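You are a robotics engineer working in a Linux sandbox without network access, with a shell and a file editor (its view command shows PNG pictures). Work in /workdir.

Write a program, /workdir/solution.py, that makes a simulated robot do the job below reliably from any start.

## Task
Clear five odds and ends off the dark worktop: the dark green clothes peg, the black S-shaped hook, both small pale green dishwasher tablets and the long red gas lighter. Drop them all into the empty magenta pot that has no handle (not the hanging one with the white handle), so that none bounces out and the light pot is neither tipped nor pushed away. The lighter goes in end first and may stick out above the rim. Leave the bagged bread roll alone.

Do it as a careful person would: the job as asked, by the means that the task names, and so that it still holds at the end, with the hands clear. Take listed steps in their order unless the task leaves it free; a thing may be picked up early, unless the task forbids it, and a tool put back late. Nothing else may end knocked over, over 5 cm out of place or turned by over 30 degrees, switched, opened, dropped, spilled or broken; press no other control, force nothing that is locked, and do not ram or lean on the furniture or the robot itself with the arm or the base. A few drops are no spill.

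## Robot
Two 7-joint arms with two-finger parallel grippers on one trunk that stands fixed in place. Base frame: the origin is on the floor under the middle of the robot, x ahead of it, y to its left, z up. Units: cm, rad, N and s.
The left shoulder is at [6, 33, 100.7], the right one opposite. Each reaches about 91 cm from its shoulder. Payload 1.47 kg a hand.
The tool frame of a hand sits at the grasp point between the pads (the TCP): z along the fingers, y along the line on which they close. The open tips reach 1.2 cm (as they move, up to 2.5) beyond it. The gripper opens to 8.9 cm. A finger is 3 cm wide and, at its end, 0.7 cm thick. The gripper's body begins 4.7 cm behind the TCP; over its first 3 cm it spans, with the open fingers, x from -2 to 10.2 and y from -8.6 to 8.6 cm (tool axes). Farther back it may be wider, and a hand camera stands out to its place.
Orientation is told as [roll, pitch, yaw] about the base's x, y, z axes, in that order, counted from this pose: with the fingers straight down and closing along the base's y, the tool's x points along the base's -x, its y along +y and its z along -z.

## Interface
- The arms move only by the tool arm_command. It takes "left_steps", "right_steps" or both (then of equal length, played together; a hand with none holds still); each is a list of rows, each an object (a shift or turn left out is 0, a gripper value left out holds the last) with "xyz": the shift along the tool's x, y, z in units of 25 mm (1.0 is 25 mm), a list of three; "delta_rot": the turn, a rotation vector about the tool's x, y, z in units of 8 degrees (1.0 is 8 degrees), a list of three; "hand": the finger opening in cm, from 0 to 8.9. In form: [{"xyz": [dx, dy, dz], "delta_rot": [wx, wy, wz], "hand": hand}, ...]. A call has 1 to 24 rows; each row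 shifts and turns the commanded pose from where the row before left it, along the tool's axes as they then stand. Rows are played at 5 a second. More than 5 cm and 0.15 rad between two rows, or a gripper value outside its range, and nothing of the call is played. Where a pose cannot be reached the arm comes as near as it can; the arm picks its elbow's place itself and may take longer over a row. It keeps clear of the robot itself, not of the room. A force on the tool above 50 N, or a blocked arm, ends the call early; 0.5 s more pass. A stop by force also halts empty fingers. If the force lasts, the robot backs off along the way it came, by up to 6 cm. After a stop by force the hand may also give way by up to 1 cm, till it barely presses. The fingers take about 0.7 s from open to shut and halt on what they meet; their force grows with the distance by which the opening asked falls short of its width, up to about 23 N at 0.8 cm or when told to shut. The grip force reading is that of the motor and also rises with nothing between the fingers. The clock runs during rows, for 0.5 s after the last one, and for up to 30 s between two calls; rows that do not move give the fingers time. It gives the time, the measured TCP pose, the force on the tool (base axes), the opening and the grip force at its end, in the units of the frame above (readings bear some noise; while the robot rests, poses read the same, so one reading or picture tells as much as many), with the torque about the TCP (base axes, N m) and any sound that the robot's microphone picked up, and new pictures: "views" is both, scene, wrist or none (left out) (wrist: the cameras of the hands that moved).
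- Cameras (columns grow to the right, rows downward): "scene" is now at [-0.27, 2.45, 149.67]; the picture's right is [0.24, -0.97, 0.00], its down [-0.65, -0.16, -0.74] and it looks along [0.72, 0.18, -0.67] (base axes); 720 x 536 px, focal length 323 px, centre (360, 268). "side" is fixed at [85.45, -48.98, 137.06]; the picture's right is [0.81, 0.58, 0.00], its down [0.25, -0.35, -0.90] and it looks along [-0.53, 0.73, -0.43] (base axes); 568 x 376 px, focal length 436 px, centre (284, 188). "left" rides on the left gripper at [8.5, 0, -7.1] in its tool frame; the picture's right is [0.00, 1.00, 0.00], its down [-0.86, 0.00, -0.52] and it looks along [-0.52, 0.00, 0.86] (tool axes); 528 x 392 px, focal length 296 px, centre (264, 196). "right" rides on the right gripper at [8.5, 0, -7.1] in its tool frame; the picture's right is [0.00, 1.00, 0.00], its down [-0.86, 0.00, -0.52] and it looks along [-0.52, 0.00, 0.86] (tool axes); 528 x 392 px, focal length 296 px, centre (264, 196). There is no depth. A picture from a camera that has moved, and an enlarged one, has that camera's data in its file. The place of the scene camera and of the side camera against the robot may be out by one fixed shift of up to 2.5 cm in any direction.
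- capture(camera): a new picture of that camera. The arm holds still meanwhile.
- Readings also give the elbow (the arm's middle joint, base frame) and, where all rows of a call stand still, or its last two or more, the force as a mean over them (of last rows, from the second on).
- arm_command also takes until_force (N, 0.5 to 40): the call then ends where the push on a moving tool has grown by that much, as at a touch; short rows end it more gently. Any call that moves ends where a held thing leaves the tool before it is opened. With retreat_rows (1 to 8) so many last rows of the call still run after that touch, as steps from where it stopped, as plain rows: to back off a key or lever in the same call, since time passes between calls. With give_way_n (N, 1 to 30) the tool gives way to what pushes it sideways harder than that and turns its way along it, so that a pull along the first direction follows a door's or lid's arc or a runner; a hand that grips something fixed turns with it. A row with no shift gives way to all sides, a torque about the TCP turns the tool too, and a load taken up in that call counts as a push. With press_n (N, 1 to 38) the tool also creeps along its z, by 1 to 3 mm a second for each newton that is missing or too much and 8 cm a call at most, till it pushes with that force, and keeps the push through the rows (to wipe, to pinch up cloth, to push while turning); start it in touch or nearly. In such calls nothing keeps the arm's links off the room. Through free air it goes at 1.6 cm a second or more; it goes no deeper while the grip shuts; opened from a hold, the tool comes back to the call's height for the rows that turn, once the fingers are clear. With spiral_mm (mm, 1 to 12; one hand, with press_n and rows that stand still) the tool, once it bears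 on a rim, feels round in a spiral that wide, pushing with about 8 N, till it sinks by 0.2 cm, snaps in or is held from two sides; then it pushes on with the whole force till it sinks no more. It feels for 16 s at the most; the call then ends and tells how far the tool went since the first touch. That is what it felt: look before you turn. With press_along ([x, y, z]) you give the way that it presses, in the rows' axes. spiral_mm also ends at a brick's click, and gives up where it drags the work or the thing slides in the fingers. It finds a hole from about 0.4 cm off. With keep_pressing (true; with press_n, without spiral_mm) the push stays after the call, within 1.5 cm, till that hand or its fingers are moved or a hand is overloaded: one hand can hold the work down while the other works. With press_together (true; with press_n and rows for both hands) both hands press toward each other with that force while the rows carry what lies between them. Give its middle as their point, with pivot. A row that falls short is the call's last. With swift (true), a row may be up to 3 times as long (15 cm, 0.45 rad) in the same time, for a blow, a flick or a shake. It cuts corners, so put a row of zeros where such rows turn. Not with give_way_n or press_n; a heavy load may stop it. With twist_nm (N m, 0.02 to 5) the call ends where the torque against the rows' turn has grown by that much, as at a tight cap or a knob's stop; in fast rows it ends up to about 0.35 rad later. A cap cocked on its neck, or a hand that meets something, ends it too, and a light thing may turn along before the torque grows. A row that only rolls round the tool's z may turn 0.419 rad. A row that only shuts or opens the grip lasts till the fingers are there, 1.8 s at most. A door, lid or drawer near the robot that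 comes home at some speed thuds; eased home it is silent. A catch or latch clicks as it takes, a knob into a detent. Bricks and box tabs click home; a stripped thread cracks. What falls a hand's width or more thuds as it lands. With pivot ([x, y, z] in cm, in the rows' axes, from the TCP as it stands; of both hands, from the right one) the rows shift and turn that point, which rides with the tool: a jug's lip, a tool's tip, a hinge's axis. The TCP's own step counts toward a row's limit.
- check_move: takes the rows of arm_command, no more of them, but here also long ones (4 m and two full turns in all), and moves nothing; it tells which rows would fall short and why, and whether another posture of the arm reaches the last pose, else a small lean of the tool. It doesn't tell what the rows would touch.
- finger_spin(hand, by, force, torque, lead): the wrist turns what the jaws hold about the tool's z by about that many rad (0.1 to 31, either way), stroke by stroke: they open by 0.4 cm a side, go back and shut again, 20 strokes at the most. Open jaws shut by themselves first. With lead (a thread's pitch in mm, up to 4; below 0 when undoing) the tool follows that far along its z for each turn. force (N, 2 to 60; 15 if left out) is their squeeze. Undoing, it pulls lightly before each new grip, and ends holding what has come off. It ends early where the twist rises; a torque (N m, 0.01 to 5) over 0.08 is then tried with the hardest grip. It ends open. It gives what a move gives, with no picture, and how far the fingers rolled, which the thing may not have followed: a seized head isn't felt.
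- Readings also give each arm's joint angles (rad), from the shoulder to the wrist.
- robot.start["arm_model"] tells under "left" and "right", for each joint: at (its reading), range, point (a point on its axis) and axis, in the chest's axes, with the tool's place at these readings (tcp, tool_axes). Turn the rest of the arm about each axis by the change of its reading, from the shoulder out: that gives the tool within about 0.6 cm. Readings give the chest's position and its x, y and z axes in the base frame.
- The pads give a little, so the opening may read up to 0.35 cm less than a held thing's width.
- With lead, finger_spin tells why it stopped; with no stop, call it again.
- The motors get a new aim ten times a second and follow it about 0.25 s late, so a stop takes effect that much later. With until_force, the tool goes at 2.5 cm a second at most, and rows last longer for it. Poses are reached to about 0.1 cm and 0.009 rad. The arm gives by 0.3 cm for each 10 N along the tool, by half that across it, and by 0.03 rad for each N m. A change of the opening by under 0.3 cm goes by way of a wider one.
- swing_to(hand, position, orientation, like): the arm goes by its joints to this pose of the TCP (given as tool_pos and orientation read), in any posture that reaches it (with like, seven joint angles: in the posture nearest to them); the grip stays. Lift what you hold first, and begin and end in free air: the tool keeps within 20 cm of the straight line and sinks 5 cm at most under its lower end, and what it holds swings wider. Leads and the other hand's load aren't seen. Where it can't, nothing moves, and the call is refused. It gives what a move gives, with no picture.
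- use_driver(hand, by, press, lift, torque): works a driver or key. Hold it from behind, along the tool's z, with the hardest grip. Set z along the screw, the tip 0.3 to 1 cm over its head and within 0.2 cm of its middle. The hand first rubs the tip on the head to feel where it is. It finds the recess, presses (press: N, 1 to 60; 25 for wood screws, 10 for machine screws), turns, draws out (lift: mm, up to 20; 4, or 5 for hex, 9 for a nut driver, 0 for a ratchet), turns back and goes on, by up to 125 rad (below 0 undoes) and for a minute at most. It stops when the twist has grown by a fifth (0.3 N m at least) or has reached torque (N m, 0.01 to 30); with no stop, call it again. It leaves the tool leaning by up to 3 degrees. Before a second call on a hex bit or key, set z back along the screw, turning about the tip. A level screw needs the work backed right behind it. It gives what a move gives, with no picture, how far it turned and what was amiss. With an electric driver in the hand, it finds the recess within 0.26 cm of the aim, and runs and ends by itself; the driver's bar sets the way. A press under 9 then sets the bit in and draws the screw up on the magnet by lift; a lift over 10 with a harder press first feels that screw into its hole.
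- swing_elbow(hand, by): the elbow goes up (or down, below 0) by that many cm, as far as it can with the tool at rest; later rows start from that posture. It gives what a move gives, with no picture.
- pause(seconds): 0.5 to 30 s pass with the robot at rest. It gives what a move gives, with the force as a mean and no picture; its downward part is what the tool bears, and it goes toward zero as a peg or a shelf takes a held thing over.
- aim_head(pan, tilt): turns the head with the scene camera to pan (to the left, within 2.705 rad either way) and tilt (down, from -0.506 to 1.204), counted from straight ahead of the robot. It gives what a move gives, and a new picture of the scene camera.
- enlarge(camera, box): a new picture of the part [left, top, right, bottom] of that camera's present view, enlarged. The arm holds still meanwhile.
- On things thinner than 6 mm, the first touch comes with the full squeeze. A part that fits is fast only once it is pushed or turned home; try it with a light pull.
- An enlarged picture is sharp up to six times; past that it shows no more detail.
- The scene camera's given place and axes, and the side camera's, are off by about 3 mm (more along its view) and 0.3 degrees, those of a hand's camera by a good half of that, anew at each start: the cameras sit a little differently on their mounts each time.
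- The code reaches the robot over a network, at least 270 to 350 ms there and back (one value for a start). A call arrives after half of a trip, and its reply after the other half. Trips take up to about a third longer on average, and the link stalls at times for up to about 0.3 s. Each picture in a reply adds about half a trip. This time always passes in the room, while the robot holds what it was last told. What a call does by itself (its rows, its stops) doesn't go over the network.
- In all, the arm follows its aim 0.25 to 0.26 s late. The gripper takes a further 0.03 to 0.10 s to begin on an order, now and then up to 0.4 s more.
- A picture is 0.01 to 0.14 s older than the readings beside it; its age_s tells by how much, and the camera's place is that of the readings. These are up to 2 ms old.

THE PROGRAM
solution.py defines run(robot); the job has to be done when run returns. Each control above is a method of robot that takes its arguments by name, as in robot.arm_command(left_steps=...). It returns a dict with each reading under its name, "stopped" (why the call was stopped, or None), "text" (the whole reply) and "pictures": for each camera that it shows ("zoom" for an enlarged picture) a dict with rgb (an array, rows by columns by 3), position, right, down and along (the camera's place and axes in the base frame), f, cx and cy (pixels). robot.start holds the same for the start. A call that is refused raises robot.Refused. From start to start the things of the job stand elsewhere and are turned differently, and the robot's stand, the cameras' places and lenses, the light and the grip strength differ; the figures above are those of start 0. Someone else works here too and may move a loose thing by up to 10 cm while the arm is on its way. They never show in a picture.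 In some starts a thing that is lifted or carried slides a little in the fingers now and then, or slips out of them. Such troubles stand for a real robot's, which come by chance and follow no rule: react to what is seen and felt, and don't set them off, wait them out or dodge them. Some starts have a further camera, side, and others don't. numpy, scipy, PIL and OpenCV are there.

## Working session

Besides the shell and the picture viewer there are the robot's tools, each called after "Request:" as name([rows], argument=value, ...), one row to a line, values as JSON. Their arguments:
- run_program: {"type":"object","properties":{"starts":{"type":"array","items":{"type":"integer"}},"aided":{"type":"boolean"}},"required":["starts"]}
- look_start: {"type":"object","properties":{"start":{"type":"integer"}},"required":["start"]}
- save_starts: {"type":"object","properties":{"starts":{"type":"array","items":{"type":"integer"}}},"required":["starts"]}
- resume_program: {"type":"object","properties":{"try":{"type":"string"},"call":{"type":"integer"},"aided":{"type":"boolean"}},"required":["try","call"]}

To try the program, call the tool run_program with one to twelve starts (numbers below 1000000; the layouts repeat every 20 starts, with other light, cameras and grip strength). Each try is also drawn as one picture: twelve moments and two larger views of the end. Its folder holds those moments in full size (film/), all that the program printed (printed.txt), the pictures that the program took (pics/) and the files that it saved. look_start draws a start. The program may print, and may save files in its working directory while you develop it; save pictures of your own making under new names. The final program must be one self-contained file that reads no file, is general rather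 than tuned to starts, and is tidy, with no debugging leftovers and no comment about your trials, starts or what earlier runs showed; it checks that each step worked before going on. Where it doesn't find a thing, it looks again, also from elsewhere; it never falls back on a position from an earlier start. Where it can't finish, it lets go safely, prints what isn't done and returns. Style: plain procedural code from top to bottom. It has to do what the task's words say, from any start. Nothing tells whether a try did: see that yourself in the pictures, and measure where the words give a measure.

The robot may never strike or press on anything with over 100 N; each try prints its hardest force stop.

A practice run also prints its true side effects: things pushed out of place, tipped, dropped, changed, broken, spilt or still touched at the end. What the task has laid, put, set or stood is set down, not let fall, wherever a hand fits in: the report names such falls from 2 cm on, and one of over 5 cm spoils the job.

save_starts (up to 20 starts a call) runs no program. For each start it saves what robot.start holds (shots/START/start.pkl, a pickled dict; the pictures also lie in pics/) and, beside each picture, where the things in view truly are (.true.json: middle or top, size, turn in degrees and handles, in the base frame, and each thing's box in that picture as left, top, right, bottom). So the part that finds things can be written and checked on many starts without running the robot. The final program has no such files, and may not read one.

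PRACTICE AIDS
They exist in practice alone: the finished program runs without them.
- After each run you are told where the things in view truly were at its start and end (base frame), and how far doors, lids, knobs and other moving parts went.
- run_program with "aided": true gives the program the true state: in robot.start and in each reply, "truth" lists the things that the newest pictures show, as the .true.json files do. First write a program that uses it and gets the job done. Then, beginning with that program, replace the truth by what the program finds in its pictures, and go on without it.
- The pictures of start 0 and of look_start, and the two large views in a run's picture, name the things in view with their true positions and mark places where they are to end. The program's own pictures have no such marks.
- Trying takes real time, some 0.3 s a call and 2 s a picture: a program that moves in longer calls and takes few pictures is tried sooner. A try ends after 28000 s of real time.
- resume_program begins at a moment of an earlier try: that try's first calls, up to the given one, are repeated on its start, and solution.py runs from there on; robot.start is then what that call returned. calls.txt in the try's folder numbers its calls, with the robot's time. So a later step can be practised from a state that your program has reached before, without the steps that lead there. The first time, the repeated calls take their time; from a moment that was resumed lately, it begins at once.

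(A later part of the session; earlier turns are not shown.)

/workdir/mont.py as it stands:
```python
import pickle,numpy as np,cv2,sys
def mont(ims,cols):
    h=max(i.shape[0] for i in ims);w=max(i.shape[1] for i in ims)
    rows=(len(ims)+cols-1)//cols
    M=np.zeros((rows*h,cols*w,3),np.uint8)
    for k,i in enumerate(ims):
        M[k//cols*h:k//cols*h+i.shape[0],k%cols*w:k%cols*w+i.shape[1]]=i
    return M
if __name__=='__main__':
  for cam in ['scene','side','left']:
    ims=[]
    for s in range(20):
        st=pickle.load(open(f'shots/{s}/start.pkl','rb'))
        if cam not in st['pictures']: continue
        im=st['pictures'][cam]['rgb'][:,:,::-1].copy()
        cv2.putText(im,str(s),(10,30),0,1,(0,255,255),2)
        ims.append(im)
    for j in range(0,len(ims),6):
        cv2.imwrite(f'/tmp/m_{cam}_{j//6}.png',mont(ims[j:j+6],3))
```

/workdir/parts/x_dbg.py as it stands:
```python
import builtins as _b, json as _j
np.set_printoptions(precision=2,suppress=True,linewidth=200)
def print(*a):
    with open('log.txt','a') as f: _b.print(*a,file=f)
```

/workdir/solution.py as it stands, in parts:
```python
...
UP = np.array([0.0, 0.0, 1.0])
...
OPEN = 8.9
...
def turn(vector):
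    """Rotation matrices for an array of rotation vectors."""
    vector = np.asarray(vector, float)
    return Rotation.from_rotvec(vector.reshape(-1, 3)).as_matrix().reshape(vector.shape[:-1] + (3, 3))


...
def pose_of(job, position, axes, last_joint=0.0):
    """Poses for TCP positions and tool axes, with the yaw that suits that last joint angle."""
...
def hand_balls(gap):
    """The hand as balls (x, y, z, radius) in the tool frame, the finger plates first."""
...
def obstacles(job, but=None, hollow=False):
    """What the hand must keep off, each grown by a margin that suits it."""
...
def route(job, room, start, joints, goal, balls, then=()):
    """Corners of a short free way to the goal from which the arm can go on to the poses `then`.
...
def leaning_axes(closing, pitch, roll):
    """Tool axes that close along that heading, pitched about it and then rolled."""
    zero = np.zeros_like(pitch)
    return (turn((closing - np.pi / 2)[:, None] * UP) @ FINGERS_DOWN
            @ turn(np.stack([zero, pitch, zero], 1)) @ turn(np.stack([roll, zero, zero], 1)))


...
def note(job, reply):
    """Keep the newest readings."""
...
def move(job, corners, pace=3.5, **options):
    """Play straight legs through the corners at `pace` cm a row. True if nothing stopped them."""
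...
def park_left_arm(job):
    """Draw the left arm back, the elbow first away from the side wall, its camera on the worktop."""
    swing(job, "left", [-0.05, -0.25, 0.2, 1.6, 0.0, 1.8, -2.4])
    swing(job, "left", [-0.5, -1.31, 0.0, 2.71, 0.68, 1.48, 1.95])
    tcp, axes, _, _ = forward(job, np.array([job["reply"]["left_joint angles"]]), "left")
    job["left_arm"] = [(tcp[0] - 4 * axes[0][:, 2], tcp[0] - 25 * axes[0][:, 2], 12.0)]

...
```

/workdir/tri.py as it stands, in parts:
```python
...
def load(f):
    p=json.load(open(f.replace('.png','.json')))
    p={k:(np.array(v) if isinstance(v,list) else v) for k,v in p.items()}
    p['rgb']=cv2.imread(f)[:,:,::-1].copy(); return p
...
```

View /tmp/a.png

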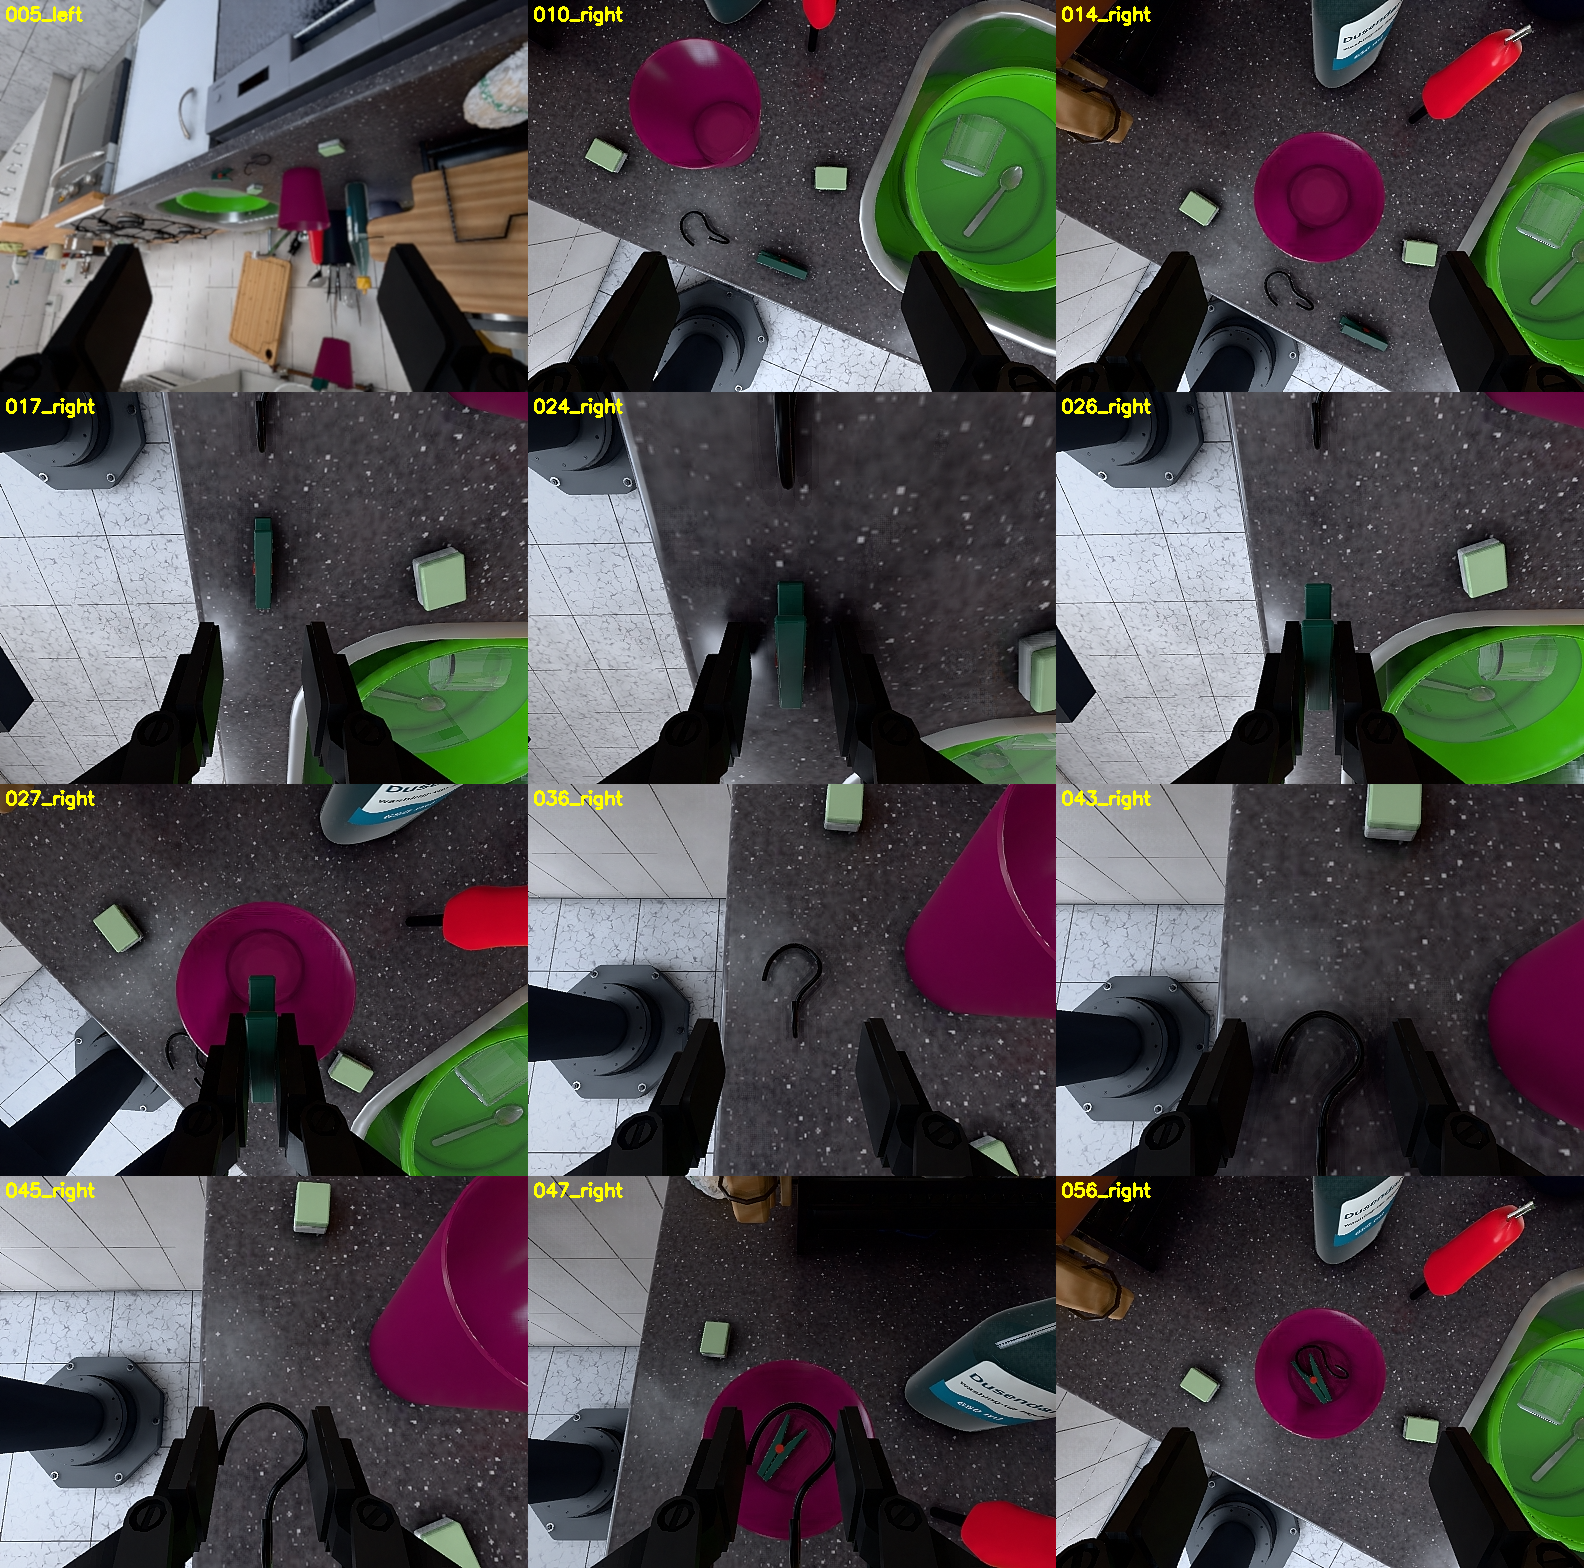

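```bash
cd /workdir && python3 -c "
from mont import *
import cv2,pickle
for cam in ('right','left'):
  ims=[]
  for s in range(20):
    st=pickle.load(open(f'shots/{s}/start.pkl','rb'))
    im=st['pictures'][cam]['rgb'][:,:,::-1].copy()
    im=cv2.resize(im,None,fx=.75,fy=.75,interpolation=cv2.INTER_AREA)
    cv2.putText(im,str(s),(5,20),0,.6,(0,255,255),2);ims.append(im)
  cv2.imwrite(f'/tmp/{cam}.png',mont(ims,5))
"
```

```text
(no output)
```

View /tmp/right.png

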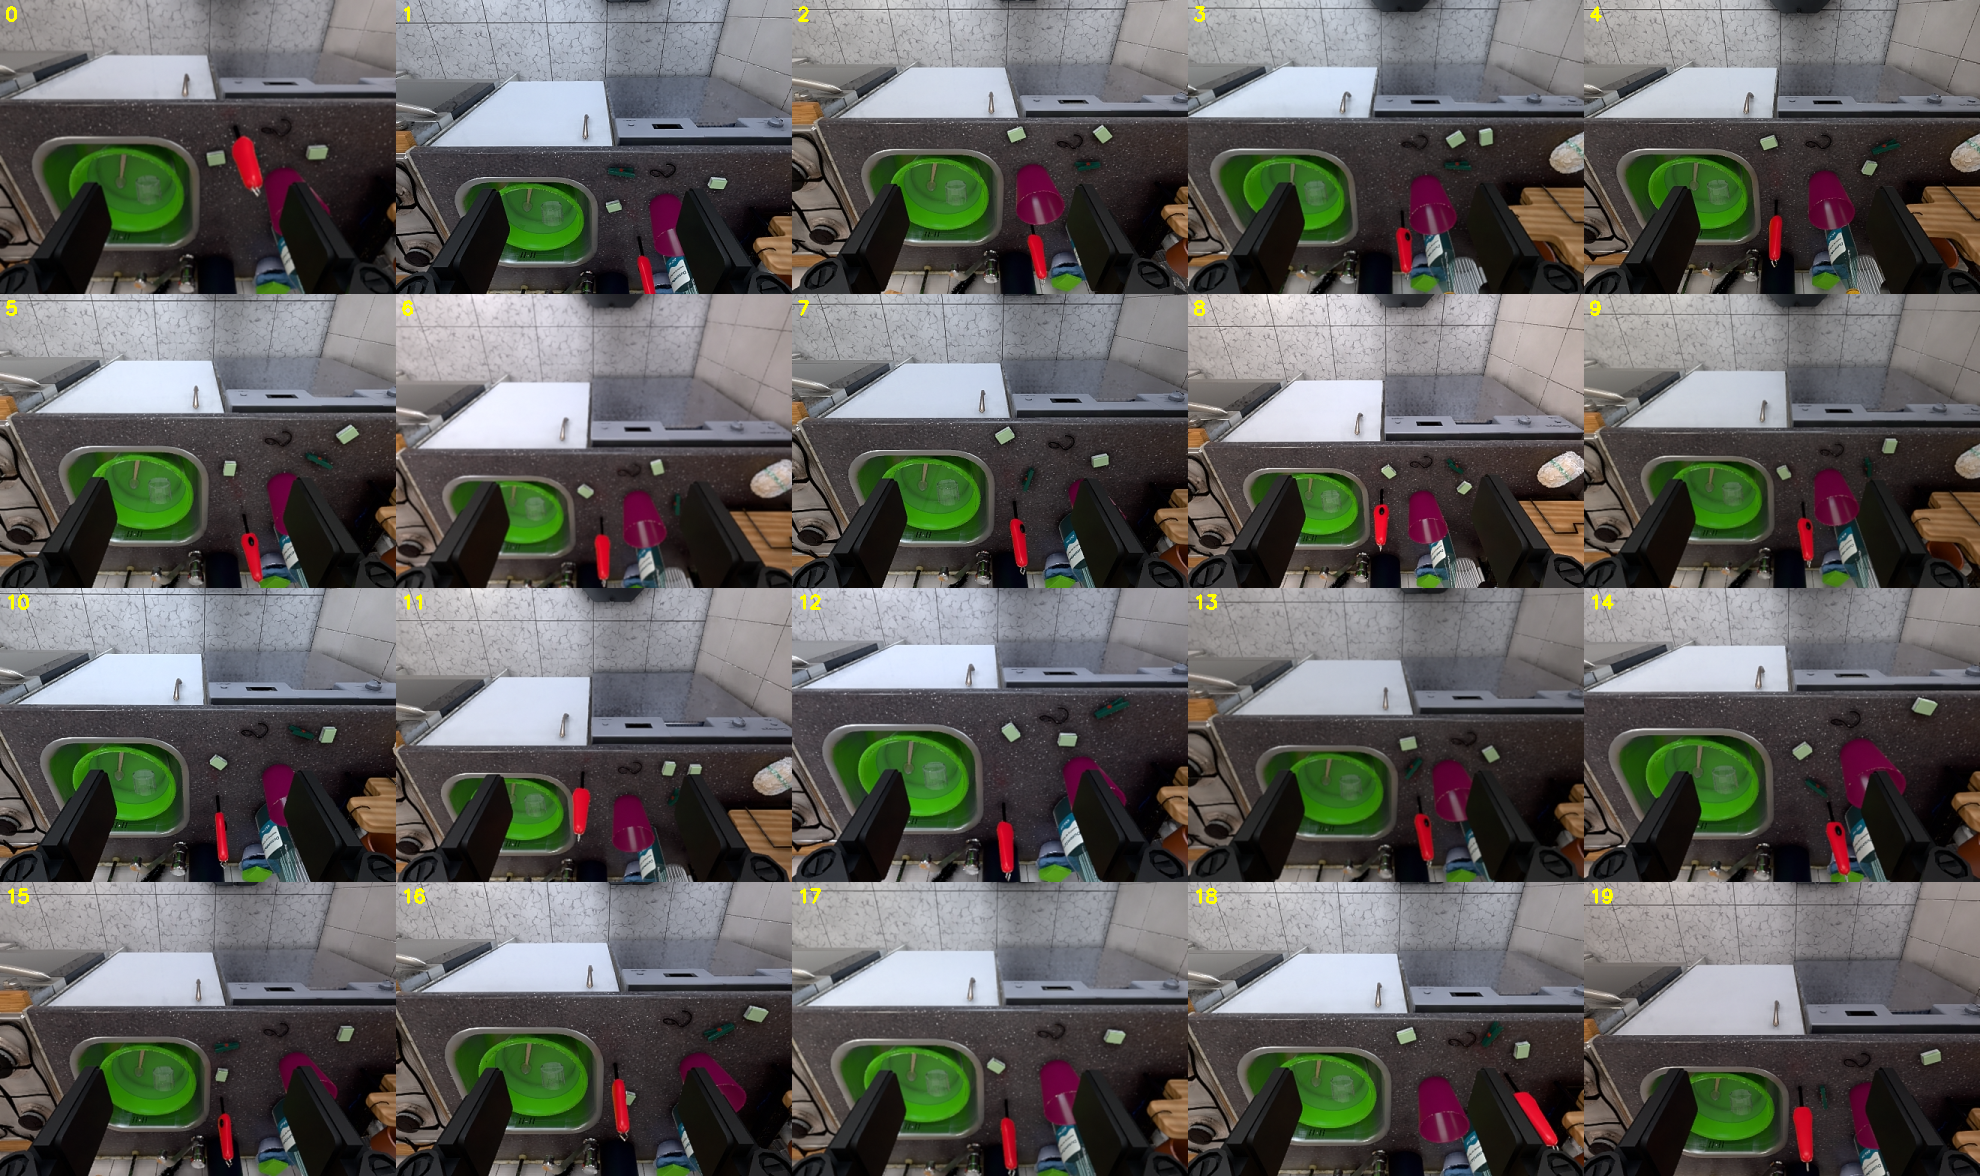

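```bash
cd /workdir && cat > parts/x_survey.py <<'EOF'
def over(job,xy,z=122.,az=None):
    if az is None: az=np.arctan2(*(xy-job['shoulder'][:2])[::-1])
    R=leaning_axes(np.array([az-np.pi/2]),np.array([0.54]),np.array([0.]))[0]
    if R[2,0]<0 or R[:2,2]@[np.cos(az),np.sin(az)]<0: R=leaning_axes(np.array([az-np.pi/2]),np.array([-0.54]),np.array([0.]))[0]
    u=pose_of(job,np.array([*xy,z])-R@[8.5,0,-7.1],R)
    way=route(job,obstacles(job),job['aim'],job['joints'],u,hand_balls(OPEN))
    print('over',u,way and way[1])
    if way: move(job,way[0],views='wrist')
def run(robot):
    st=robot.start
    job={'robot':robot,'model':st['arm_model'],'chest':np.array(st['chest position']),'top':86.5,'things':[],'left_arm':[]}
    job['shoulder']=job['chest']+job['model']['right']['point'][0]
    note(job,st)
    for t in st['truth']:
        c=np.array(t['centre']);n=t['name']
        kind={'green peg':'peg','black S-hook':'hook','dishwasher tablet':'tablet','red gas lighter':'lighter'}.get(n)
        if n=='magenta pot': job['pot']=c[:2]
        if kind=='hook':
            job['board']=c[:2]+[9.3,16.8]; job['bottle']=c[:2]+[27.5,6.9]
        if kind: job['things'].append({'kind':kind,'at':np.array([c[0],c[1],86.5]),'axes':turn(np.radians(t['yaw']+(89 if kind=='hook' else 0))*UP)})
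    park_left_arm(job)
    robot.capture(camera='left')
    over(job,job['pot']+[-8,-12])
    over(job,job['pot']+[-8,8])
    over(job,job['pot'])
EOF
cat parts/[1-4]_*.py parts/x_dbg.py parts/x_survey.py > solution.py
python3 -c "
from mont import *
import cv2,glob
fs=sorted(glob.glob('runs/002_start0/pics/*zoom.png'))
ims=[]
for n in fs:
    im=cv2.imread(n);im=cv2.resize(im,None,fx=380/max(im.shape),fy=380/max(im.shape),interpolation=cv2.INTER_AREA);im=(255*(im/255)**.7).astype('u1');cv2.putText(im,n[-12:-9],(5,20),0,.6,(0,255,255),2);ims.append(im)
cv2.imwrite('/tmp/a.png',mont(ims,5))
"
```

```text
(no output)
```

View /tmp/a.png

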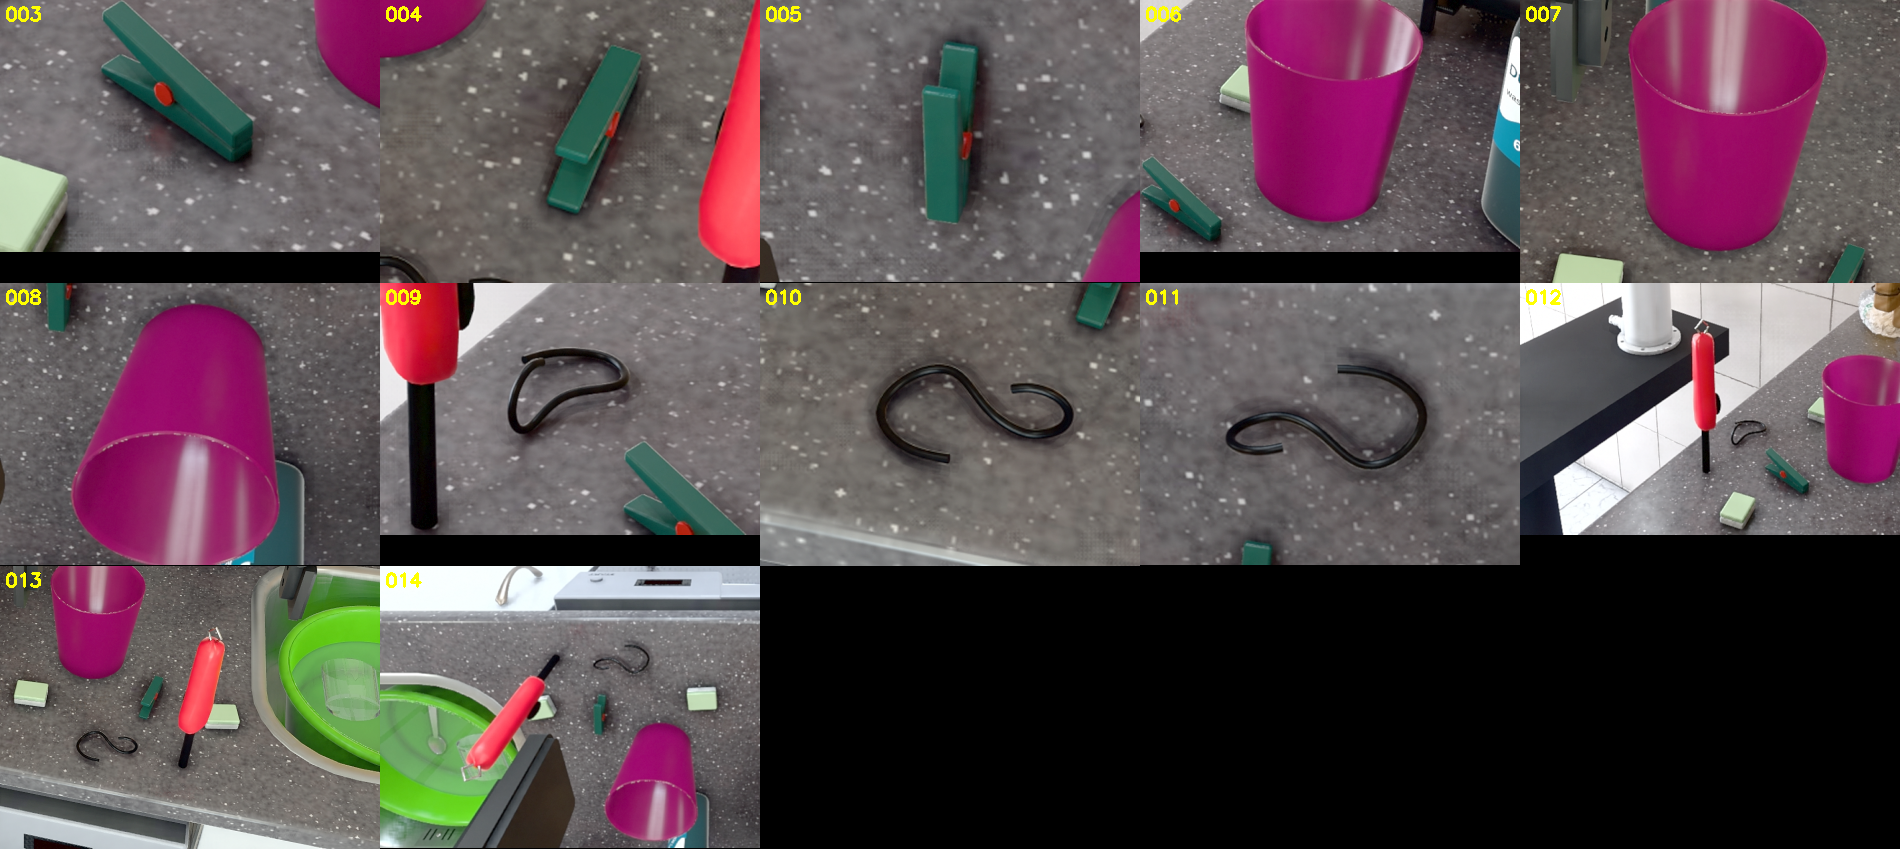

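Request:
run_program(starts=[20,23,25,27,28,31,33,36,37,38], aided=true)

```text
start 20: the program ran to its end; ended at 21 s after 7 calls; force stops 0; side effects: none; picture: runs/009_start20/film.png
truly, at the start (base frame, cm): green peg middle [57.4, 1.2, 87.2], turned -12.0 degrees; magenta pot middle [63.0, 9.0, 92.3], turned -90.0 degrees; dishwasher tablet middle [54.7, 14.7, 87.2], turned 3.0 degrees; black S-hook middle [48.9, 5.2, 87.4], turned 1.0 degrees; dishwasher tablet middle [56.2, -6.6, 87.2], turned 12.0 degrees; red gas lighter middle [49.1, -3.0, 96.5], turned 146.0 degrees; lighter's button middle [50.1, -2.2, 95.8], slid to -0.0 (shut 0.0, open 0.3); peg's jaw middle [57.6, 1.2, 88.0], turned to -0.0 degrees (shut 0.0, open 30.0); terracotta mug middle [64.7, 26.0, 108.5], turned -2.0 degrees
truly, at the end (base frame, cm): green peg middle [57.4, 1.2, 87.2], turned -12.0 degrees; magenta pot middle [63.0, 9.0, 92.3], turned -90.0 degrees; dishwasher tablet middle [54.7, 14.7, 87.2], turned 3.0 degrees; black S-hook middle [48.9, 5.2, 87.4], turned 1.0 degrees; dishwasher tablet middle [56.2, -6.6, 87.2], turned 12.0 degrees; red gas lighter middle [49.1, -3.0, 96.5], turned 146.0 degrees; terracotta mug middle [64.7, 26.0, 108.5], turned -2.0 degrees; lighter's button middle [50.1, -2.2, 95.8], slid to -0.0 (shut 0.0, open 0.3); washing-up liquid middle [76.6, 12.4, 98.8], turned -24.0 degrees; peg's jaw middle [57.6, 1.2, 88.0], turned to -0.0 degrees (shut 0.0, open 30.0); wooden paddle board middle [58.2, 37.5, 103.2], turned -90.0 degrees; small steel bowl middle [72.5, 36.3, 114.7], turned -90.0 degrees; steel milk jug middle [86.1, 26.8, 105.5], turned 0.0 degrees; left rubber glove middle [78.3, 34.4, 120.0],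 turned -91.0 degrees; bread roll in a bag middle [50.8, 43.2, 88.8]; steel skimmer middle [92.2, -2.3, 103.2], turned -29.0 degrees
truly, parts that move: lighter's button slides from 0 (shut) to 3 (open) mm: -0 at the start, -0 to -0 on the way, -0 at the end; peg's jaw turns from 0 (shut) to 30 (open) degrees: -0 at the start, -0 to -0 on the way, -0 at the end; dishwasher program dial turns from 0 (shut) to 180 (open) degrees: 0 at the start, 0 to 0 on the way, 0 at the end; dishwasher start button slides from 0 (shut) to 3 (open) mm: -0 at the start, -0 to -0 on the way, -0 at the end; tap spout turns from 0 (shut) to 22 (open) degrees: 0 at the start, 0 to 0 on the way, 0 at the end

start 23: the program ran to its end; ended at 22 s after 7 calls; force stops 0; side effects: none; picture: runs/009_start23/film.png
truly, at the start (base frame, cm): green peg middle [55.5, 11.1, 87.2], turned -85.0 degrees; magenta pot middle [63.0, 4.0, 92.3], turned -90.0 degrees; dishwasher tablet middle [47.5, 16.5, 87.2], turned -75.0 degrees; black S-hook middle [48.9, 0.2, 87.4], turned 1.0 degrees; dishwasher tablet middle [48.1, 9.6, 87.2], turned -142.0 degrees; red gas lighter middle [72.8, -2.0, 96.5], turned -116.0 degrees; terracotta mug middle [64.7, 21.0, 108.5], turned -2.0 degrees; wooden paddle board middle [58.2, 32.5, 103.2], turned -90.0 degrees; thin wooden board middle [60.4, 37.3, 101.8], turned -90.0 degrees; peg's jaw middle [55.5, 10.9, 88.0], turned to -0.0 degrees (shut 0.0, open 30.0); steel plate middle [67.9, 41.8, 117.9], turned -128.0 degrees; small steel bowl middle [72.5, 31.3, 114.7], turned -90.0 degrees; lighter's button middle [71.8, -1.1, 95.8], slid to -0.0 (shut 0.0, open 0.3); bread roll in a bag middle [50.7, 38.2, 88.8]; black and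 white mug middle [67.0, 32.2, 98.1], turned -102.0 degrees; dishwasher start button middle [43.5, -5.8, 73.0], slid to -0.0 (shut 0.0, open 0.3)
truly, at the end (base frame, cm): green peg middle [55.5, 11.1, 87.2], turned -85.0 degrees; magenta pot middle [63.0, 4.0, 92.3], turned -90.0 degrees; dishwasher tablet middle [47.5, 16.5, 87.2], turned -75.0 degrees; black S-hook middle [48.9, 0.2, 87.4], turned 1.0 degrees; dishwasher tablet middle [48.1, 9.6, 87.2], turned -142.0 degrees; red gas lighter middle [72.8, -2.0, 96.5], turned -116.0 degrees; lighter's button middle [71.8, -1.1, 95.8], slid to -0.0 (shut 0.0, open 0.3); terracotta mug middle [64.7, 21.0, 108.5], turned -2.0 degrees; washing-up liquid middle [76.6, 7.4, 98.8], turned -24.0 degrees; peg's jaw middle [55.5, 10.9, 88.0], turned to -0.0 degrees (shut 0.0, open 30.0); wooden paddle board middle [58.2, 32.5, 103.2], turned -90.0 degrees; bread roll in a bag middle [50.7, 38.2, 88.8]; small steel bowl middle [72.5, 31.3, 114.7], turned -90.0 degrees; left rubber glove middle [78.3, 29.4, 120.0], turned -91.0 degrees; steel milk jug middle [86.1, 21.8, 105.5], turned 0.0 degrees; thin wooden board middle [60.4, 37.3, 101.8], turned -90.0 degrees
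truly, parts that move: peg's jaw turns from 0 (shut) to 30 (open) degrees: -0 at the start, -0 to -0 on the way, -0 at the end; lighter's button slides from 0 (shut) to 3 (open) mm: -0 at the start, -0 to -0 on the way, -0 at the end; dishwasher start button slides from 0 (shut) to 3 (open) mm: -0 at the start, -0 to -0 on the way, -0 at the end; dishwasher program dial turns from 0 (shut) to 180 (open) degrees: 0 at the start, 0 to 0 on the way, 0 at the end; dishwasher power button slides from 0 (shut) to 3 (open) mm: -0 at the start, -0 to -0 on the way, -0 at the end; tap spout turns from 0 (shut) to 22 (open) degrees: 0 at the start, 0 to 0 on the way, 0 at the end

start 25: the program ran to its end; ended at 21 s after 7 calls; force stops 0; side effects: none; picture: runs/009_start25/film.png
truly, at the start (base frame, cm): green peg middle [59.6, 15.5, 87.2], turned -113.0 degrees; magenta pot middle [68.0, 9.0, 92.3], turned -90.0 degrees; dishwasher tablet middle [52.8, 20.1, 87.2], turned 46.0 degrees; black S-hook middle [53.9, 5.2, 87.4], turned 1.0 degrees; dishwasher tablet middle [62.3, -5.2, 87.2], turned 86.0 degrees; red gas lighter middle [79.6, 0.1, 96.5], turned -75.0 degrees; terracotta mug middle [69.7, 26.0, 108.5], turned -2.0 degrees; wooden paddle board middle [63.2, 37.5, 103.2], turned -90.0 degrees; peg's jaw middle [59.5, 15.3, 88.0], turned to -0.0 degrees (shut 0.0, open 30.0)
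truly, at the end (base frame, cm): green peg middle [59.6, 15.5, 87.2], turned -113.0 degrees; magenta pot middle [68.0, 9.0, 92.3], turned -90.0 degrees; dishwasher tablet middle [52.8, 20.1, 87.2], turned 46.0 degrees; black S-hook middle [53.9, 5.2, 87.4], turned 1.0 degrees; dishwasher tablet middle [62.3, -5.2, 87.2], turned 86.0 degrees; red gas lighter middle [79.6, 0.1, 96.5], turned -75.0 degrees; terracotta mug middle [69.7, 26.0, 108.5], turned -2.0 degrees; lighter's button middle [78.3, 0.3, 95.8], slid to -0.0 (shut 0.0, open 0.3); washing-up liquid middle [81.6, 12.4, 98.8], turned -24.0 degrees; peg's jaw middle [59.5, 15.3, 88.0], turned to -0.0 degrees (shut 0.0, open 30.0); small steel bowl middle [77.5, 36.3, 114.7], turned -90.0 degrees; steel milk jug middle [91.1, 26.8, 105.5], turned 0.0 degrees; left rubber glove middle [83.3, 34.4, 120.0], turned -91.0 degrees; steel skimmer middle [97.2, -2.3, 103.2], turned -29.0 degrees; wooden paddle board middle [63.2, 37.5, 103.2], turned -90.0 degrees; black and white mug middle [72.0, 37.2, 98.1], turned -102.0 degrees
truly, parts that move: peg's jaw turns from 0 (shut) to 30 (open) degrees: -0 at the start, -0 to -0 on the way, -0 at the end; dishwasher program dial turns from 0 (shut) to 180 (open) degrees: 0 at the start, 0 to 0 on the way, 0 at the end; lighter's button slides from 0 (shut) to 3 (open) mm: -0 at the start, -0 to -0 on the way, -0 at the end; dishwasher start button slides from 0 (shut) to 3 (open) mm: -0 at the start, -0 to -0 on the way, -0 at the end; tap spout turns from 0 (shut) to 22 (open) degrees: 0 at the start, 0 to 0 on the way, 0 at the end

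start 27: the program ran to its end; ended at 21 s after 7 calls; force stops 0; side effects: none; picture: runs/009_start27/film.png
truly, at the start (base frame, cm): green peg middle [64.6, -6.7, 87.2], turned 164.0 degrees; magenta pot middle [69.1, 8.7, 92.3], turned -8.0 degrees; dishwasher tablet middle [59.0, 10.3, 87.2], turned 16.0 degrees; black S-hook middle [53.9, 0.2, 87.4], turned 1.0 degrees; dishwasher tablet middle [52.0, -13.0, 87.2], turned 34.0 degrees; red gas lighter middle [73.8, -9.6, 96.5], turned -127.0 degrees; terracotta mug middle [69.7, 21.0, 108.5], turned -2.0 degrees; wooden paddle board middle [63.2, 32.5, 103.2], turned -90.0 degrees; thin wooden board middle [65.4, 37.3, 101.8], turned -90.0 degrees
truly, at the end (base frame, cm): green peg middle [64.6, -6.7, 87.2], turned 164.0 degrees; magenta pot middle [69.1, 8.7, 92.3], turned -8.0 degrees; dishwasher tablet middle [59.0, 10.3, 87.2], turned 16.0 degrees; black S-hook middle [53.9, 0.2, 87.4], turned 1.0 degrees; dishwasher tablet middle [52.0, -13.0, 87.2], turned 34.0 degrees; red gas lighter middle [73.8, -9.6, 96.5], turned -127.0 degrees; terracotta mug middle [69.7, 21.0, 108.5], turned -2.0 degrees; washing-up liquid middle [81.6, 7.4, 98.8], turned -24.0 degrees; lighter's button middle [73.0, -8.5, 95.8], slid to -0.0 (shut 0.0, open 0.3); peg's jaw middle [64.4, -6.7, 88.0], turned to -0.0 degrees (shut 0.0, open 30.0); small steel bowl middle [77.5, 31.3, 114.7], turned -90.0 degrees; left rubber glove middle [83.3, 29.4, 120.0], turned -91.0 degrees; wooden paddle board middle [63.2, 32.5, 103.2], turned -90.0 degrees; steel milk jug middle [91.1, 21.8, 105.5], turned 0.0 degrees; black and white mug middle [72.0, 32.2, 98.1], turned -102.0 degrees; thin wooden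 board middle [65.4, 37.3, 101.8], turned -90.0 degrees
truly, parts that move: dishwasher program dial turns from 0 (shut) to 180 (open) degrees: 0 at the start, 0 to 0 on the way, 0 at the end; dishwasher power button slides from 0 (shut) to 3 (open) mm: -0 at the start, -0 to -0 on the way, -0 at the end; lighter's button slides from 0 (shut) to 3 (open) mm: -0 at the start, -0 to -0 on the way, -0 at the end; peg's jaw turns from 0 (shut) to 30 (open) degrees: -0 at the start, -0 to -0 on the way, -0 at the end; dishwasher start button slides from 0 (shut) to 3 (open) mm: -0 at the start, -0 to -0 on the way, -0 at the end; tap spout turns from 0 (shut) to 22 (open) degrees: 0 at the start, 0 to 0 on the way, 0 at the end

start 28: the program ran to its end; ended at 21 s after 7 calls; force stops 0; side effects: none; picture: runs/009_start28/film.png
truly, at the start (base frame, cm): green peg middle [60.5, 9.7, 87.2], turned 48.0 degrees; magenta pot middle [74.0, 1.6, 92.3], turned 171.0 degrees; dishwasher tablet middle [68.4, 13.6, 87.2], turned -121.0 degrees; black S-hook middle [58.9, 0.2, 87.4], turned 1.0 degrees; dishwasher tablet middle [62.2, -8.8, 87.2], turned -51.0 degrees; red gas lighter middle [69.8, -11.0, 96.5], turned -78.0 degrees; terracotta mug middle [74.7, 21.0, 108.5], turned -2.0 degrees; wooden paddle board middle [68.2, 32.5, 103.2], turned -90.0 degrees; peg's jaw middle [60.6, 9.8, 88.0], turned to -0.0 degrees (shut 0.0, open 30.0)
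truly, at the end (base frame, cm): green peg middle [60.5, 9.7, 87.2], turned 48.0 degrees; magenta pot middle [74.0, 1.6, 92.3], turned 171.0 degrees; dishwasher tablet middle [68.4, 13.6, 87.2], turned -121.0 degrees; black S-hook middle [58.9, 0.2, 87.4], turned 1.0 degrees; dishwasher tablet middle [62.2, -8.8, 87.2], turned -51.0 degrees; red gas lighter middle [69.8, -11.0, 96.5], turned -78.0 degrees; lighter's button middle [68.5, -10.8, 95.8], slid to -0.0 (shut 0.0, open 0.3); terracotta mug middle [74.7, 21.0, 108.5], turned -2.0 degrees; washing-up liquid middle [86.6, 7.4, 98.8], turned -24.0 degrees; peg's jaw middle [60.6, 9.8, 88.0], turned to -0.0 degrees (shut 0.0, open 30.0); steel skimmer middle [102.2, -7.3, 103.2], turned -29.0 degrees; small steel bowl middle [82.5, 31.3, 114.7], turned -90.0 degrees; steel milk jug middle [96.1, 21.8, 105.5], turned 0.0 degrees; left rubber glove middle [88.3, 29.4, 120.0], turned -91.0 degrees; steel ladle middle [102.4, -12.4, 98.3], turned -29.0 degrees; wooden paddle board middle [68.2, 32.5, 103.2], turned -90.0 degrees
truly, parts that move: peg's jaw turns from 0 (shut) to 30 (open) degrees: -0 at the start, -0 to -0 on the way, -0 at the end; dishwasher program dial turns from 0 (shut) to 180 (open) degrees: 0 at the start, 0 to 0 on the way, 0 at the end; lighter's button slides from 0 (shut) to 3 (open) mm: -0 at the start, -0 to -0 on the way, -0 at the end; dishwasher start button slides from 0 (shut) to 3 (open) mm: -0 at the start, -0 to -0 on the way, -0 at the end; tap spout turns from 0 (shut) to 22 (open) degrees: 0 at the start, 0 to 0 on the way, 0 at the end

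start 31: the program ran to its end; ended at 21 s after 7 calls; force stops 0; side effects: none; picture: runs/009_start31/film.png
truly, at the start (base frame, cm): green peg middle [69.7, 13.5, 87.2], turned -13.0 degrees; magenta pot middle [73.1, 0.6, 92.3], turned 40.0 degrees; dishwasher tablet middle [60.0, 17.0, 87.2], turned -90.0 degrees; black S-hook middle [58.9, 0.2, 87.4], turned 1.0 degrees; dishwasher tablet middle [59.1, 10.1, 87.2], turned -95.0 degrees; red gas lighter middle [61.1, -12.2, 96.5], turned 75.0 degrees; wooden paddle board middle [68.2, 32.5, 103.2], turned -90.0 degrees; terracotta mug middle [74.7, 21.0, 108.5], turned -2.0 degrees; thin wooden board middle [70.4, 37.3, 101.8], turned -90.0 degrees
truly, at the end (base frame, cm): green peg middle [69.7, 13.5, 87.2], turned -13.0 degrees; magenta pot middle [73.1, 0.6, 92.3], turned 40.0 degrees; dishwasher tablet middle [60.0, 17.0, 87.2], turned -90.0 degrees; black S-hook middle [58.9, 0.2, 87.4], turned 1.0 degrees; dishwasher tablet middle [59.1, 10.1, 87.2], turned -95.0 degrees; red gas lighter middle [61.1, -12.2, 96.5], turned 75.0 degrees; lighter's button middle [62.2, -12.9, 95.8], slid to -0.0 (shut 0.0, open 0.3); terracotta mug middle [74.7, 21.0, 108.5], turned -2.0 degrees; washing-up liquid middle [86.6, 7.4, 98.8], turned -24.0 degrees; peg's jaw middle [69.9, 13.4, 88.0], turned to -0.0 degrees (shut 0.0, open 30.0); steel skimmer middle [102.2, -7.3, 103.2], turned -29.0 degrees; small steel bowl middle [82.5, 31.3, 114.7], turned -90.0 degrees; steel milk jug middle [96.1, 21.8, 105.5], turned 0.0 degrees; left rubber glove middle [88.3, 29.4, 120.0], turned -91.0 degrees; steel ladle middle [102.4, -12.4, 98.3], turned -29.0 degrees; wooden paddle board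 middle [68.2, 32.5, 103.2], turned -90.0 degrees
truly, parts that move: peg's jaw turns from 0 (shut) to 30 (open) degrees: -0 at the start, -0 to -0 on the way, -0 at the end; dishwasher program dial turns from 0 (shut) to 180 (open) degrees: 0 at the start, 0 to 0 on the way, 0 at the end; dishwasher start button slides from 0 (shut) to 3 (open) mm: -0 at the start, -0 to -0 on the way, -0 at the end; tap spout turns from 0 (shut) to 22 (open) degrees: 0 at the start, 0 to 0 on the way, 0 at the end; lighter's button slides from 0 (shut) to 3 (open) mm: -0 at the start, -0 to -0 on the way, -0 at the end

start 33: the program ran to its end; ended at 21 s after 7 calls; force stops 0; side effects: none; picture: runs/009_start33/film.png
truly, at the start (base frame, cm): green peg middle [62.4, -11.4, 87.2], turned 144.0 degrees; magenta pot middle [64.4, -2.2, 92.3], turned -92.0 degrees; dishwasher tablet middle [58.3, 7.5, 87.2], turned -53.0 degrees; black S-hook middle [53.9, 0.2, 87.4], turned 1.0 degrees; dishwasher tablet middle [55.2, -13.0, 87.2], turned 14.0 degrees; red gas lighter middle [74.0, -9.1, 96.5], turned -112.0 degrees; terracotta mug middle [69.7, 21.0, 108.5], turned -2.0 degrees; wooden paddle board middle [63.2, 32.5, 103.2], turned -90.0 degrees; thin wooden board middle [65.4, 37.3, 101.8], turned -90.0 degrees; bread roll in a bag middle [55.8, 38.2, 88.8]; small steel bowl middle [77.5, 31.3, 114.7], turned -90.0 degrees
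truly, at the end (base frame, cm): green peg middle [62.4, -11.4, 87.2], turned 144.0 degrees; magenta pot middle [64.4, -2.2, 92.3], turned -92.0 degrees; dishwasher tablet middle [58.3, 7.5, 87.2], turned -53.0 degrees; black S-hook middle [53.9, 0.2, 87.4], turned 1.0 degrees; dishwasher tablet middle [55.2, -13.0, 87.2], turned 14.0 degrees; red gas lighter middle [74.0, -9.1, 96.5], turned -112.0 degrees; lighter's button middle [73.0, -8.3, 95.8], slid to -0.0 (shut 0.0, open 0.3); peg's jaw middle [62.3, -11.3, 88.0], turned to -0.0 degrees (shut 0.0, open 30.0); terracotta mug middle [69.7, 21.0, 108.5], turned -2.0 degrees; washing-up liquid middle [81.6, 7.4, 98.8], turned -24.0 degrees; wooden paddle board middle [63.2, 32.5, 103.2], turned -90.0 degrees; bread roll in a bag middle [55.8, 38.2, 88.8]; steel skimmer middle [97.2, -7.3, 103.2], turned -29.0 degrees; thin wooden board middle [65.4, 37.3, 101.8], turned -90.0 degrees; steel ladle middle [97.4, -12.4, 98.3], turned -29.0 degrees; tap spout middle [90.3, -24.3, 96.2], turned to 0.0 degrees (shut 0.0, open 22.0)
truly, parts that move: dishwasher program dial turns from 0 (shut) to 180 (open) degrees: 0 at the start, 0 to 0 on the way, 0 at the end; dishwasher power button slides from 0 (shut) to 3 (open) mm: -0 at the start, -0 to -0 on the way, -0 at the end; peg's jaw turns from 0 (shut) to 30 (open) degrees: -0 at the start, -0 to -0 on the way, -0 at the end; lighter's button slides from 0 (shut) to 3 (open) mm: -0 at the start, -0 to -0 on the way, -0 at the end; dishwasher start button slides from 0 (shut) to 3 (open) mm: -0 at the start, -0 to -0 on the way, -0 at the end; tap spout turns from 0 (shut) to 22 (open) degrees: 0 at the start, 0 to 0 on the way, 0 at the end

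start 36: the program ran to its end; ended at 21 s after 7 calls; force stops 0; side effects: none; picture: runs/009_start36/film.png
truly, at the start (base frame, cm): green peg middle [51.9, 9.7, 87.2], turned 114.0 degrees; magenta pot middle [62.2, 7.3, 92.3], turned -81.0 degrees; dishwasher tablet middle [47.8, 16.1, 87.2], turned -14.0 degrees; black S-hook middle [48.9, 0.2, 87.4], turned 1.0 degrees; dishwasher tablet middle [72.9, -8.4, 87.2], turned 69.0 degrees; red gas lighter middle [61.7, -12.4, 96.5], turned 167.0 degrees; terracotta mug middle [64.7, 21.0, 108.5], turned -2.0 degrees; wooden paddle board middle [58.2, 32.5, 103.2], turned -90.0 degrees
truly, at the end (base frame, cm): green peg middle [51.9, 9.7, 87.2], turned 114.0 degrees; magenta pot middle [62.2, 7.3, 92.3], turned -81.0 degrees; dishwasher tablet middle [47.8, 16.1, 87.2], turned -14.0 degrees; black S-hook middle [48.9, 0.2, 87.4], turned 1.0 degrees; dishwasher tablet middle [72.9, -8.4, 87.2], turned 69.0 degrees; red gas lighter middle [61.7, -12.4, 96.5], turned 167.0 degrees; terracotta mug middle [64.7, 21.0, 108.5], turned -2.0 degrees; lighter's button middle [62.4, -11.3, 95.8], slid to -0.0 (shut 0.0, open 0.3); washing-up liquid middle [76.6, 7.4, 98.8], turned -24.0 degrees; peg's jaw middle [51.8, 9.8, 88.0], turned to -0.0 degrees (shut 0.0, open 30.0); small steel bowl middle [72.5, 31.3, 114.7], turned -90.0 degrees; wooden paddle board middle [58.2, 32.5, 103.2], turned -90.0 degrees; left rubber glove middle [78.3, 29.4, 120.0], turned -91.0 degrees; bread roll in a bag middle [50.8, 38.2, 88.8]; black and white mug middle [67.0, 32.2, 98.1], turned -102.0 degrees; steel milk jug middle [86.1, 21.8, 105.5], turned 0.0 degrees
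truly, parts that move: peg's jaw turns from 0 (shut) to 30 (open) degrees: -0 at the start, -0 to -0 on the way, -0 at the end; dishwasher program dial turns from 0 (shut) to 180 (open) degrees: 0 at the start, 0 to 0 on the way, 0 at the end; dishwasher power button slides from 0 (shut) to 3 (open) mm: -0 at the start, -0 to -0 on the way, -0 at the end; lighter's button slides from 0 (shut) to 3 (open) mm: -0 at the start, -0 to -0 on the way, -0 at the end; dishwasher start button slides from 0 (shut) to 3 (open) mm: -0 at the start, -0 to -0 on the way, -0 at the end

start 37: the program ran to its end; ended at 20 s after 7 calls; force stops 0; side effects: none; picture: runs/009_start37/film.png
truly, at the start (base frame, cm): green peg middle [68.9, 13.4, 87.2], turned 175.0 degrees; magenta pot middle [66.3, 3.1, 92.3], turned -159.0 degrees; dishwasher tablet middle [55.3, 14.5, 87.2], turned -9.0 degrees; black S-hook middle [53.9, 0.2, 87.4], turned 1.0 degrees; dishwasher tablet middle [63.7, -12.0, 87.2], turned -37.0 degrees; red gas lighter middle [76.6, -9.1, 96.5], turned 43.0 degrees; terracotta mug middle [69.7, 21.0, 108.5], turned -2.0 degrees; wooden paddle board middle [63.2, 32.5, 103.2], turned -90.0 degrees; thin wooden board middle [65.4, 37.3, 101.8], turned -90.0 degrees
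truly, at the end (base frame, cm): green peg middle [68.9, 13.4, 87.2], turned 175.0 degrees; magenta pot middle [66.3, 3.1, 92.3], turned -159.0 degrees; dishwasher tablet middle [55.3, 14.5, 87.2], turned -9.0 degrees; black S-hook middle [53.9, 0.2, 87.4], turned 1.0 degrees; dishwasher tablet middle [63.7, -12.0, 87.2], turned -37.0 degrees; red gas lighter middle [76.6, -9.1, 96.5], turned 43.0 degrees; terracotta mug middle [69.7, 21.0, 108.5], turned -2.0 degrees; lighter's button middle [77.2, -10.3, 95.8], slid to -0.0 (shut 0.0, open 0.3); washing-up liquid middle [81.6, 7.4, 98.8], turned -24.0 degrees; peg's jaw middle [68.7, 13.4, 88.0], turned to -0.0 degrees (shut 0.0, open 30.0); small steel bowl middle [77.5, 31.3, 114.7], turned -90.0 degrees; wooden paddle board middle [63.2, 32.5, 103.2], turned -90.0 degrees; left rubber glove middle [83.3, 29.4, 120.0], turned -91.0 degrees; steel milk jug middle [91.1, 21.8, 105.5], turned 0.0 degrees; bread roll in a bag middle [55.8, 38.2, 88.8]; steel skimmer middle [97.2, -7.3, 103.2], turned -29.0 degrees
truly, parts that move: dishwasher program dial turns from 0 (shut) to 180 (open) degrees: 0 at the start, 0 to 0 on the way, 0 at the end; dishwasher power button slides from 0 (shut) to 3 (open) mm: -0 at the start, -0 to -0 on the way, -0 at the end; lighter's button slides from 0 (shut) to 3 (open) mm: -0 at the start, -0 to -0 on the way, -0 at the end; peg's jaw turns from 0 (shut) to 30 (open) degrees: -0 at the start, -0 to -0 on the way, -0 at the end; dishwasher start button slides from 0 (shut) to 3 (open) mm: -0 at the start, -0 to -0 on the way, -0 at the end; tap spout turns from 0 (shut) to 22 (open) degrees: 0 at the start, 0 to 0 on the way, 0 at the end

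start 38: the program ran to its end; ended at 21 s after 7 calls; force stops 0; side effects: none; picture: runs/009_start38/film.png
truly, at the start (base frame, cm): green peg middle [52.6, 6.0, 87.2], turned -15.0 degrees; magenta pot middle [69.1, -4.2, 92.3], turned 13.0 degrees; dishwasher tablet middle [56.7, 13.9, 87.2], turned -80.0 degrees; black S-hook middle [53.9, 0.2, 87.4], turned 1.0 degrees; dishwasher tablet middle [52.9, -12.1, 87.2], turned -158.0 degrees; red gas lighter middle [64.4, 12.8, 96.5], turned 97.0 degrees
truly, at the end (base frame, cm): green peg middle [52.6, 6.0, 87.2], turned -15.0 degrees; magenta pot middle [69.1, -4.2, 92.3], turned 13.0 degrees; dishwasher tablet middle [56.7, 13.9, 87.2], turned -80.0 degrees; black S-hook middle [53.9, 0.2, 87.4], turned 1.0 degrees; dishwasher tablet middle [52.9, -12.1, 87.2], turned -158.0 degrees; red gas lighter middle [64.4, 12.8, 96.5], turned 97.0 degrees; lighter's button middle [65.7, 12.6, 95.8], slid to -0.0 (shut 0.0, open 0.3); washing-up liquid middle [81.6, 7.4, 98.8], turned -24.0 degrees; terracotta mug middle [69.7, 21.0, 108.5], turned -2.0 degrees; peg's jaw middle [52.8, 6.0, 88.0], turned to -0.0 degrees (shut 0.0, open 30.0); steel skimmer middle [97.2, -7.3, 103.2], turned -29.0 degrees; steel ladle middle [97.4, -12.4, 98.3], turned -29.0 degrees; tap spout middle [90.3, -24.2, 96.2], turned to 0.0 degrees (shut 0.0, open 22.0); wooden paddle board middle [63.2, 32.5, 103.2], turned -90.0 degrees; bread roll in a bag middle [55.7, 38.2, 88.8]; heater's flex middle [88.5, -15.3, 138.1]
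truly, parts that move: lighter's button slides from 0 (shut) to 3 (open) mm: -0 at the start, -0 to -0 on the way, -0 at the end; peg's jaw turns from 0 (shut) to 30 (open) degrees: -0 at the start, -0 to -0 on the way, -0 at the end; dishwasher program dial turns from 0 (shut) to 180 (open) degrees: 0 at the start, 0 to 0 on the way, 0 at the end; dishwasher power button slides from 0 (shut) to 3 (open) mm: -0 at the start, -0 to -0 on the way, -0 at the end; dishwasher start button slides from 0 (shut) to 3 (open) mm: -0 at the start, -0 to -0 on the way, -0 at the end; tap spout turns from 0 (shut) to 22 (open) degrees: 0 at the start, 0 to 0 on the way, 0 at the end
```

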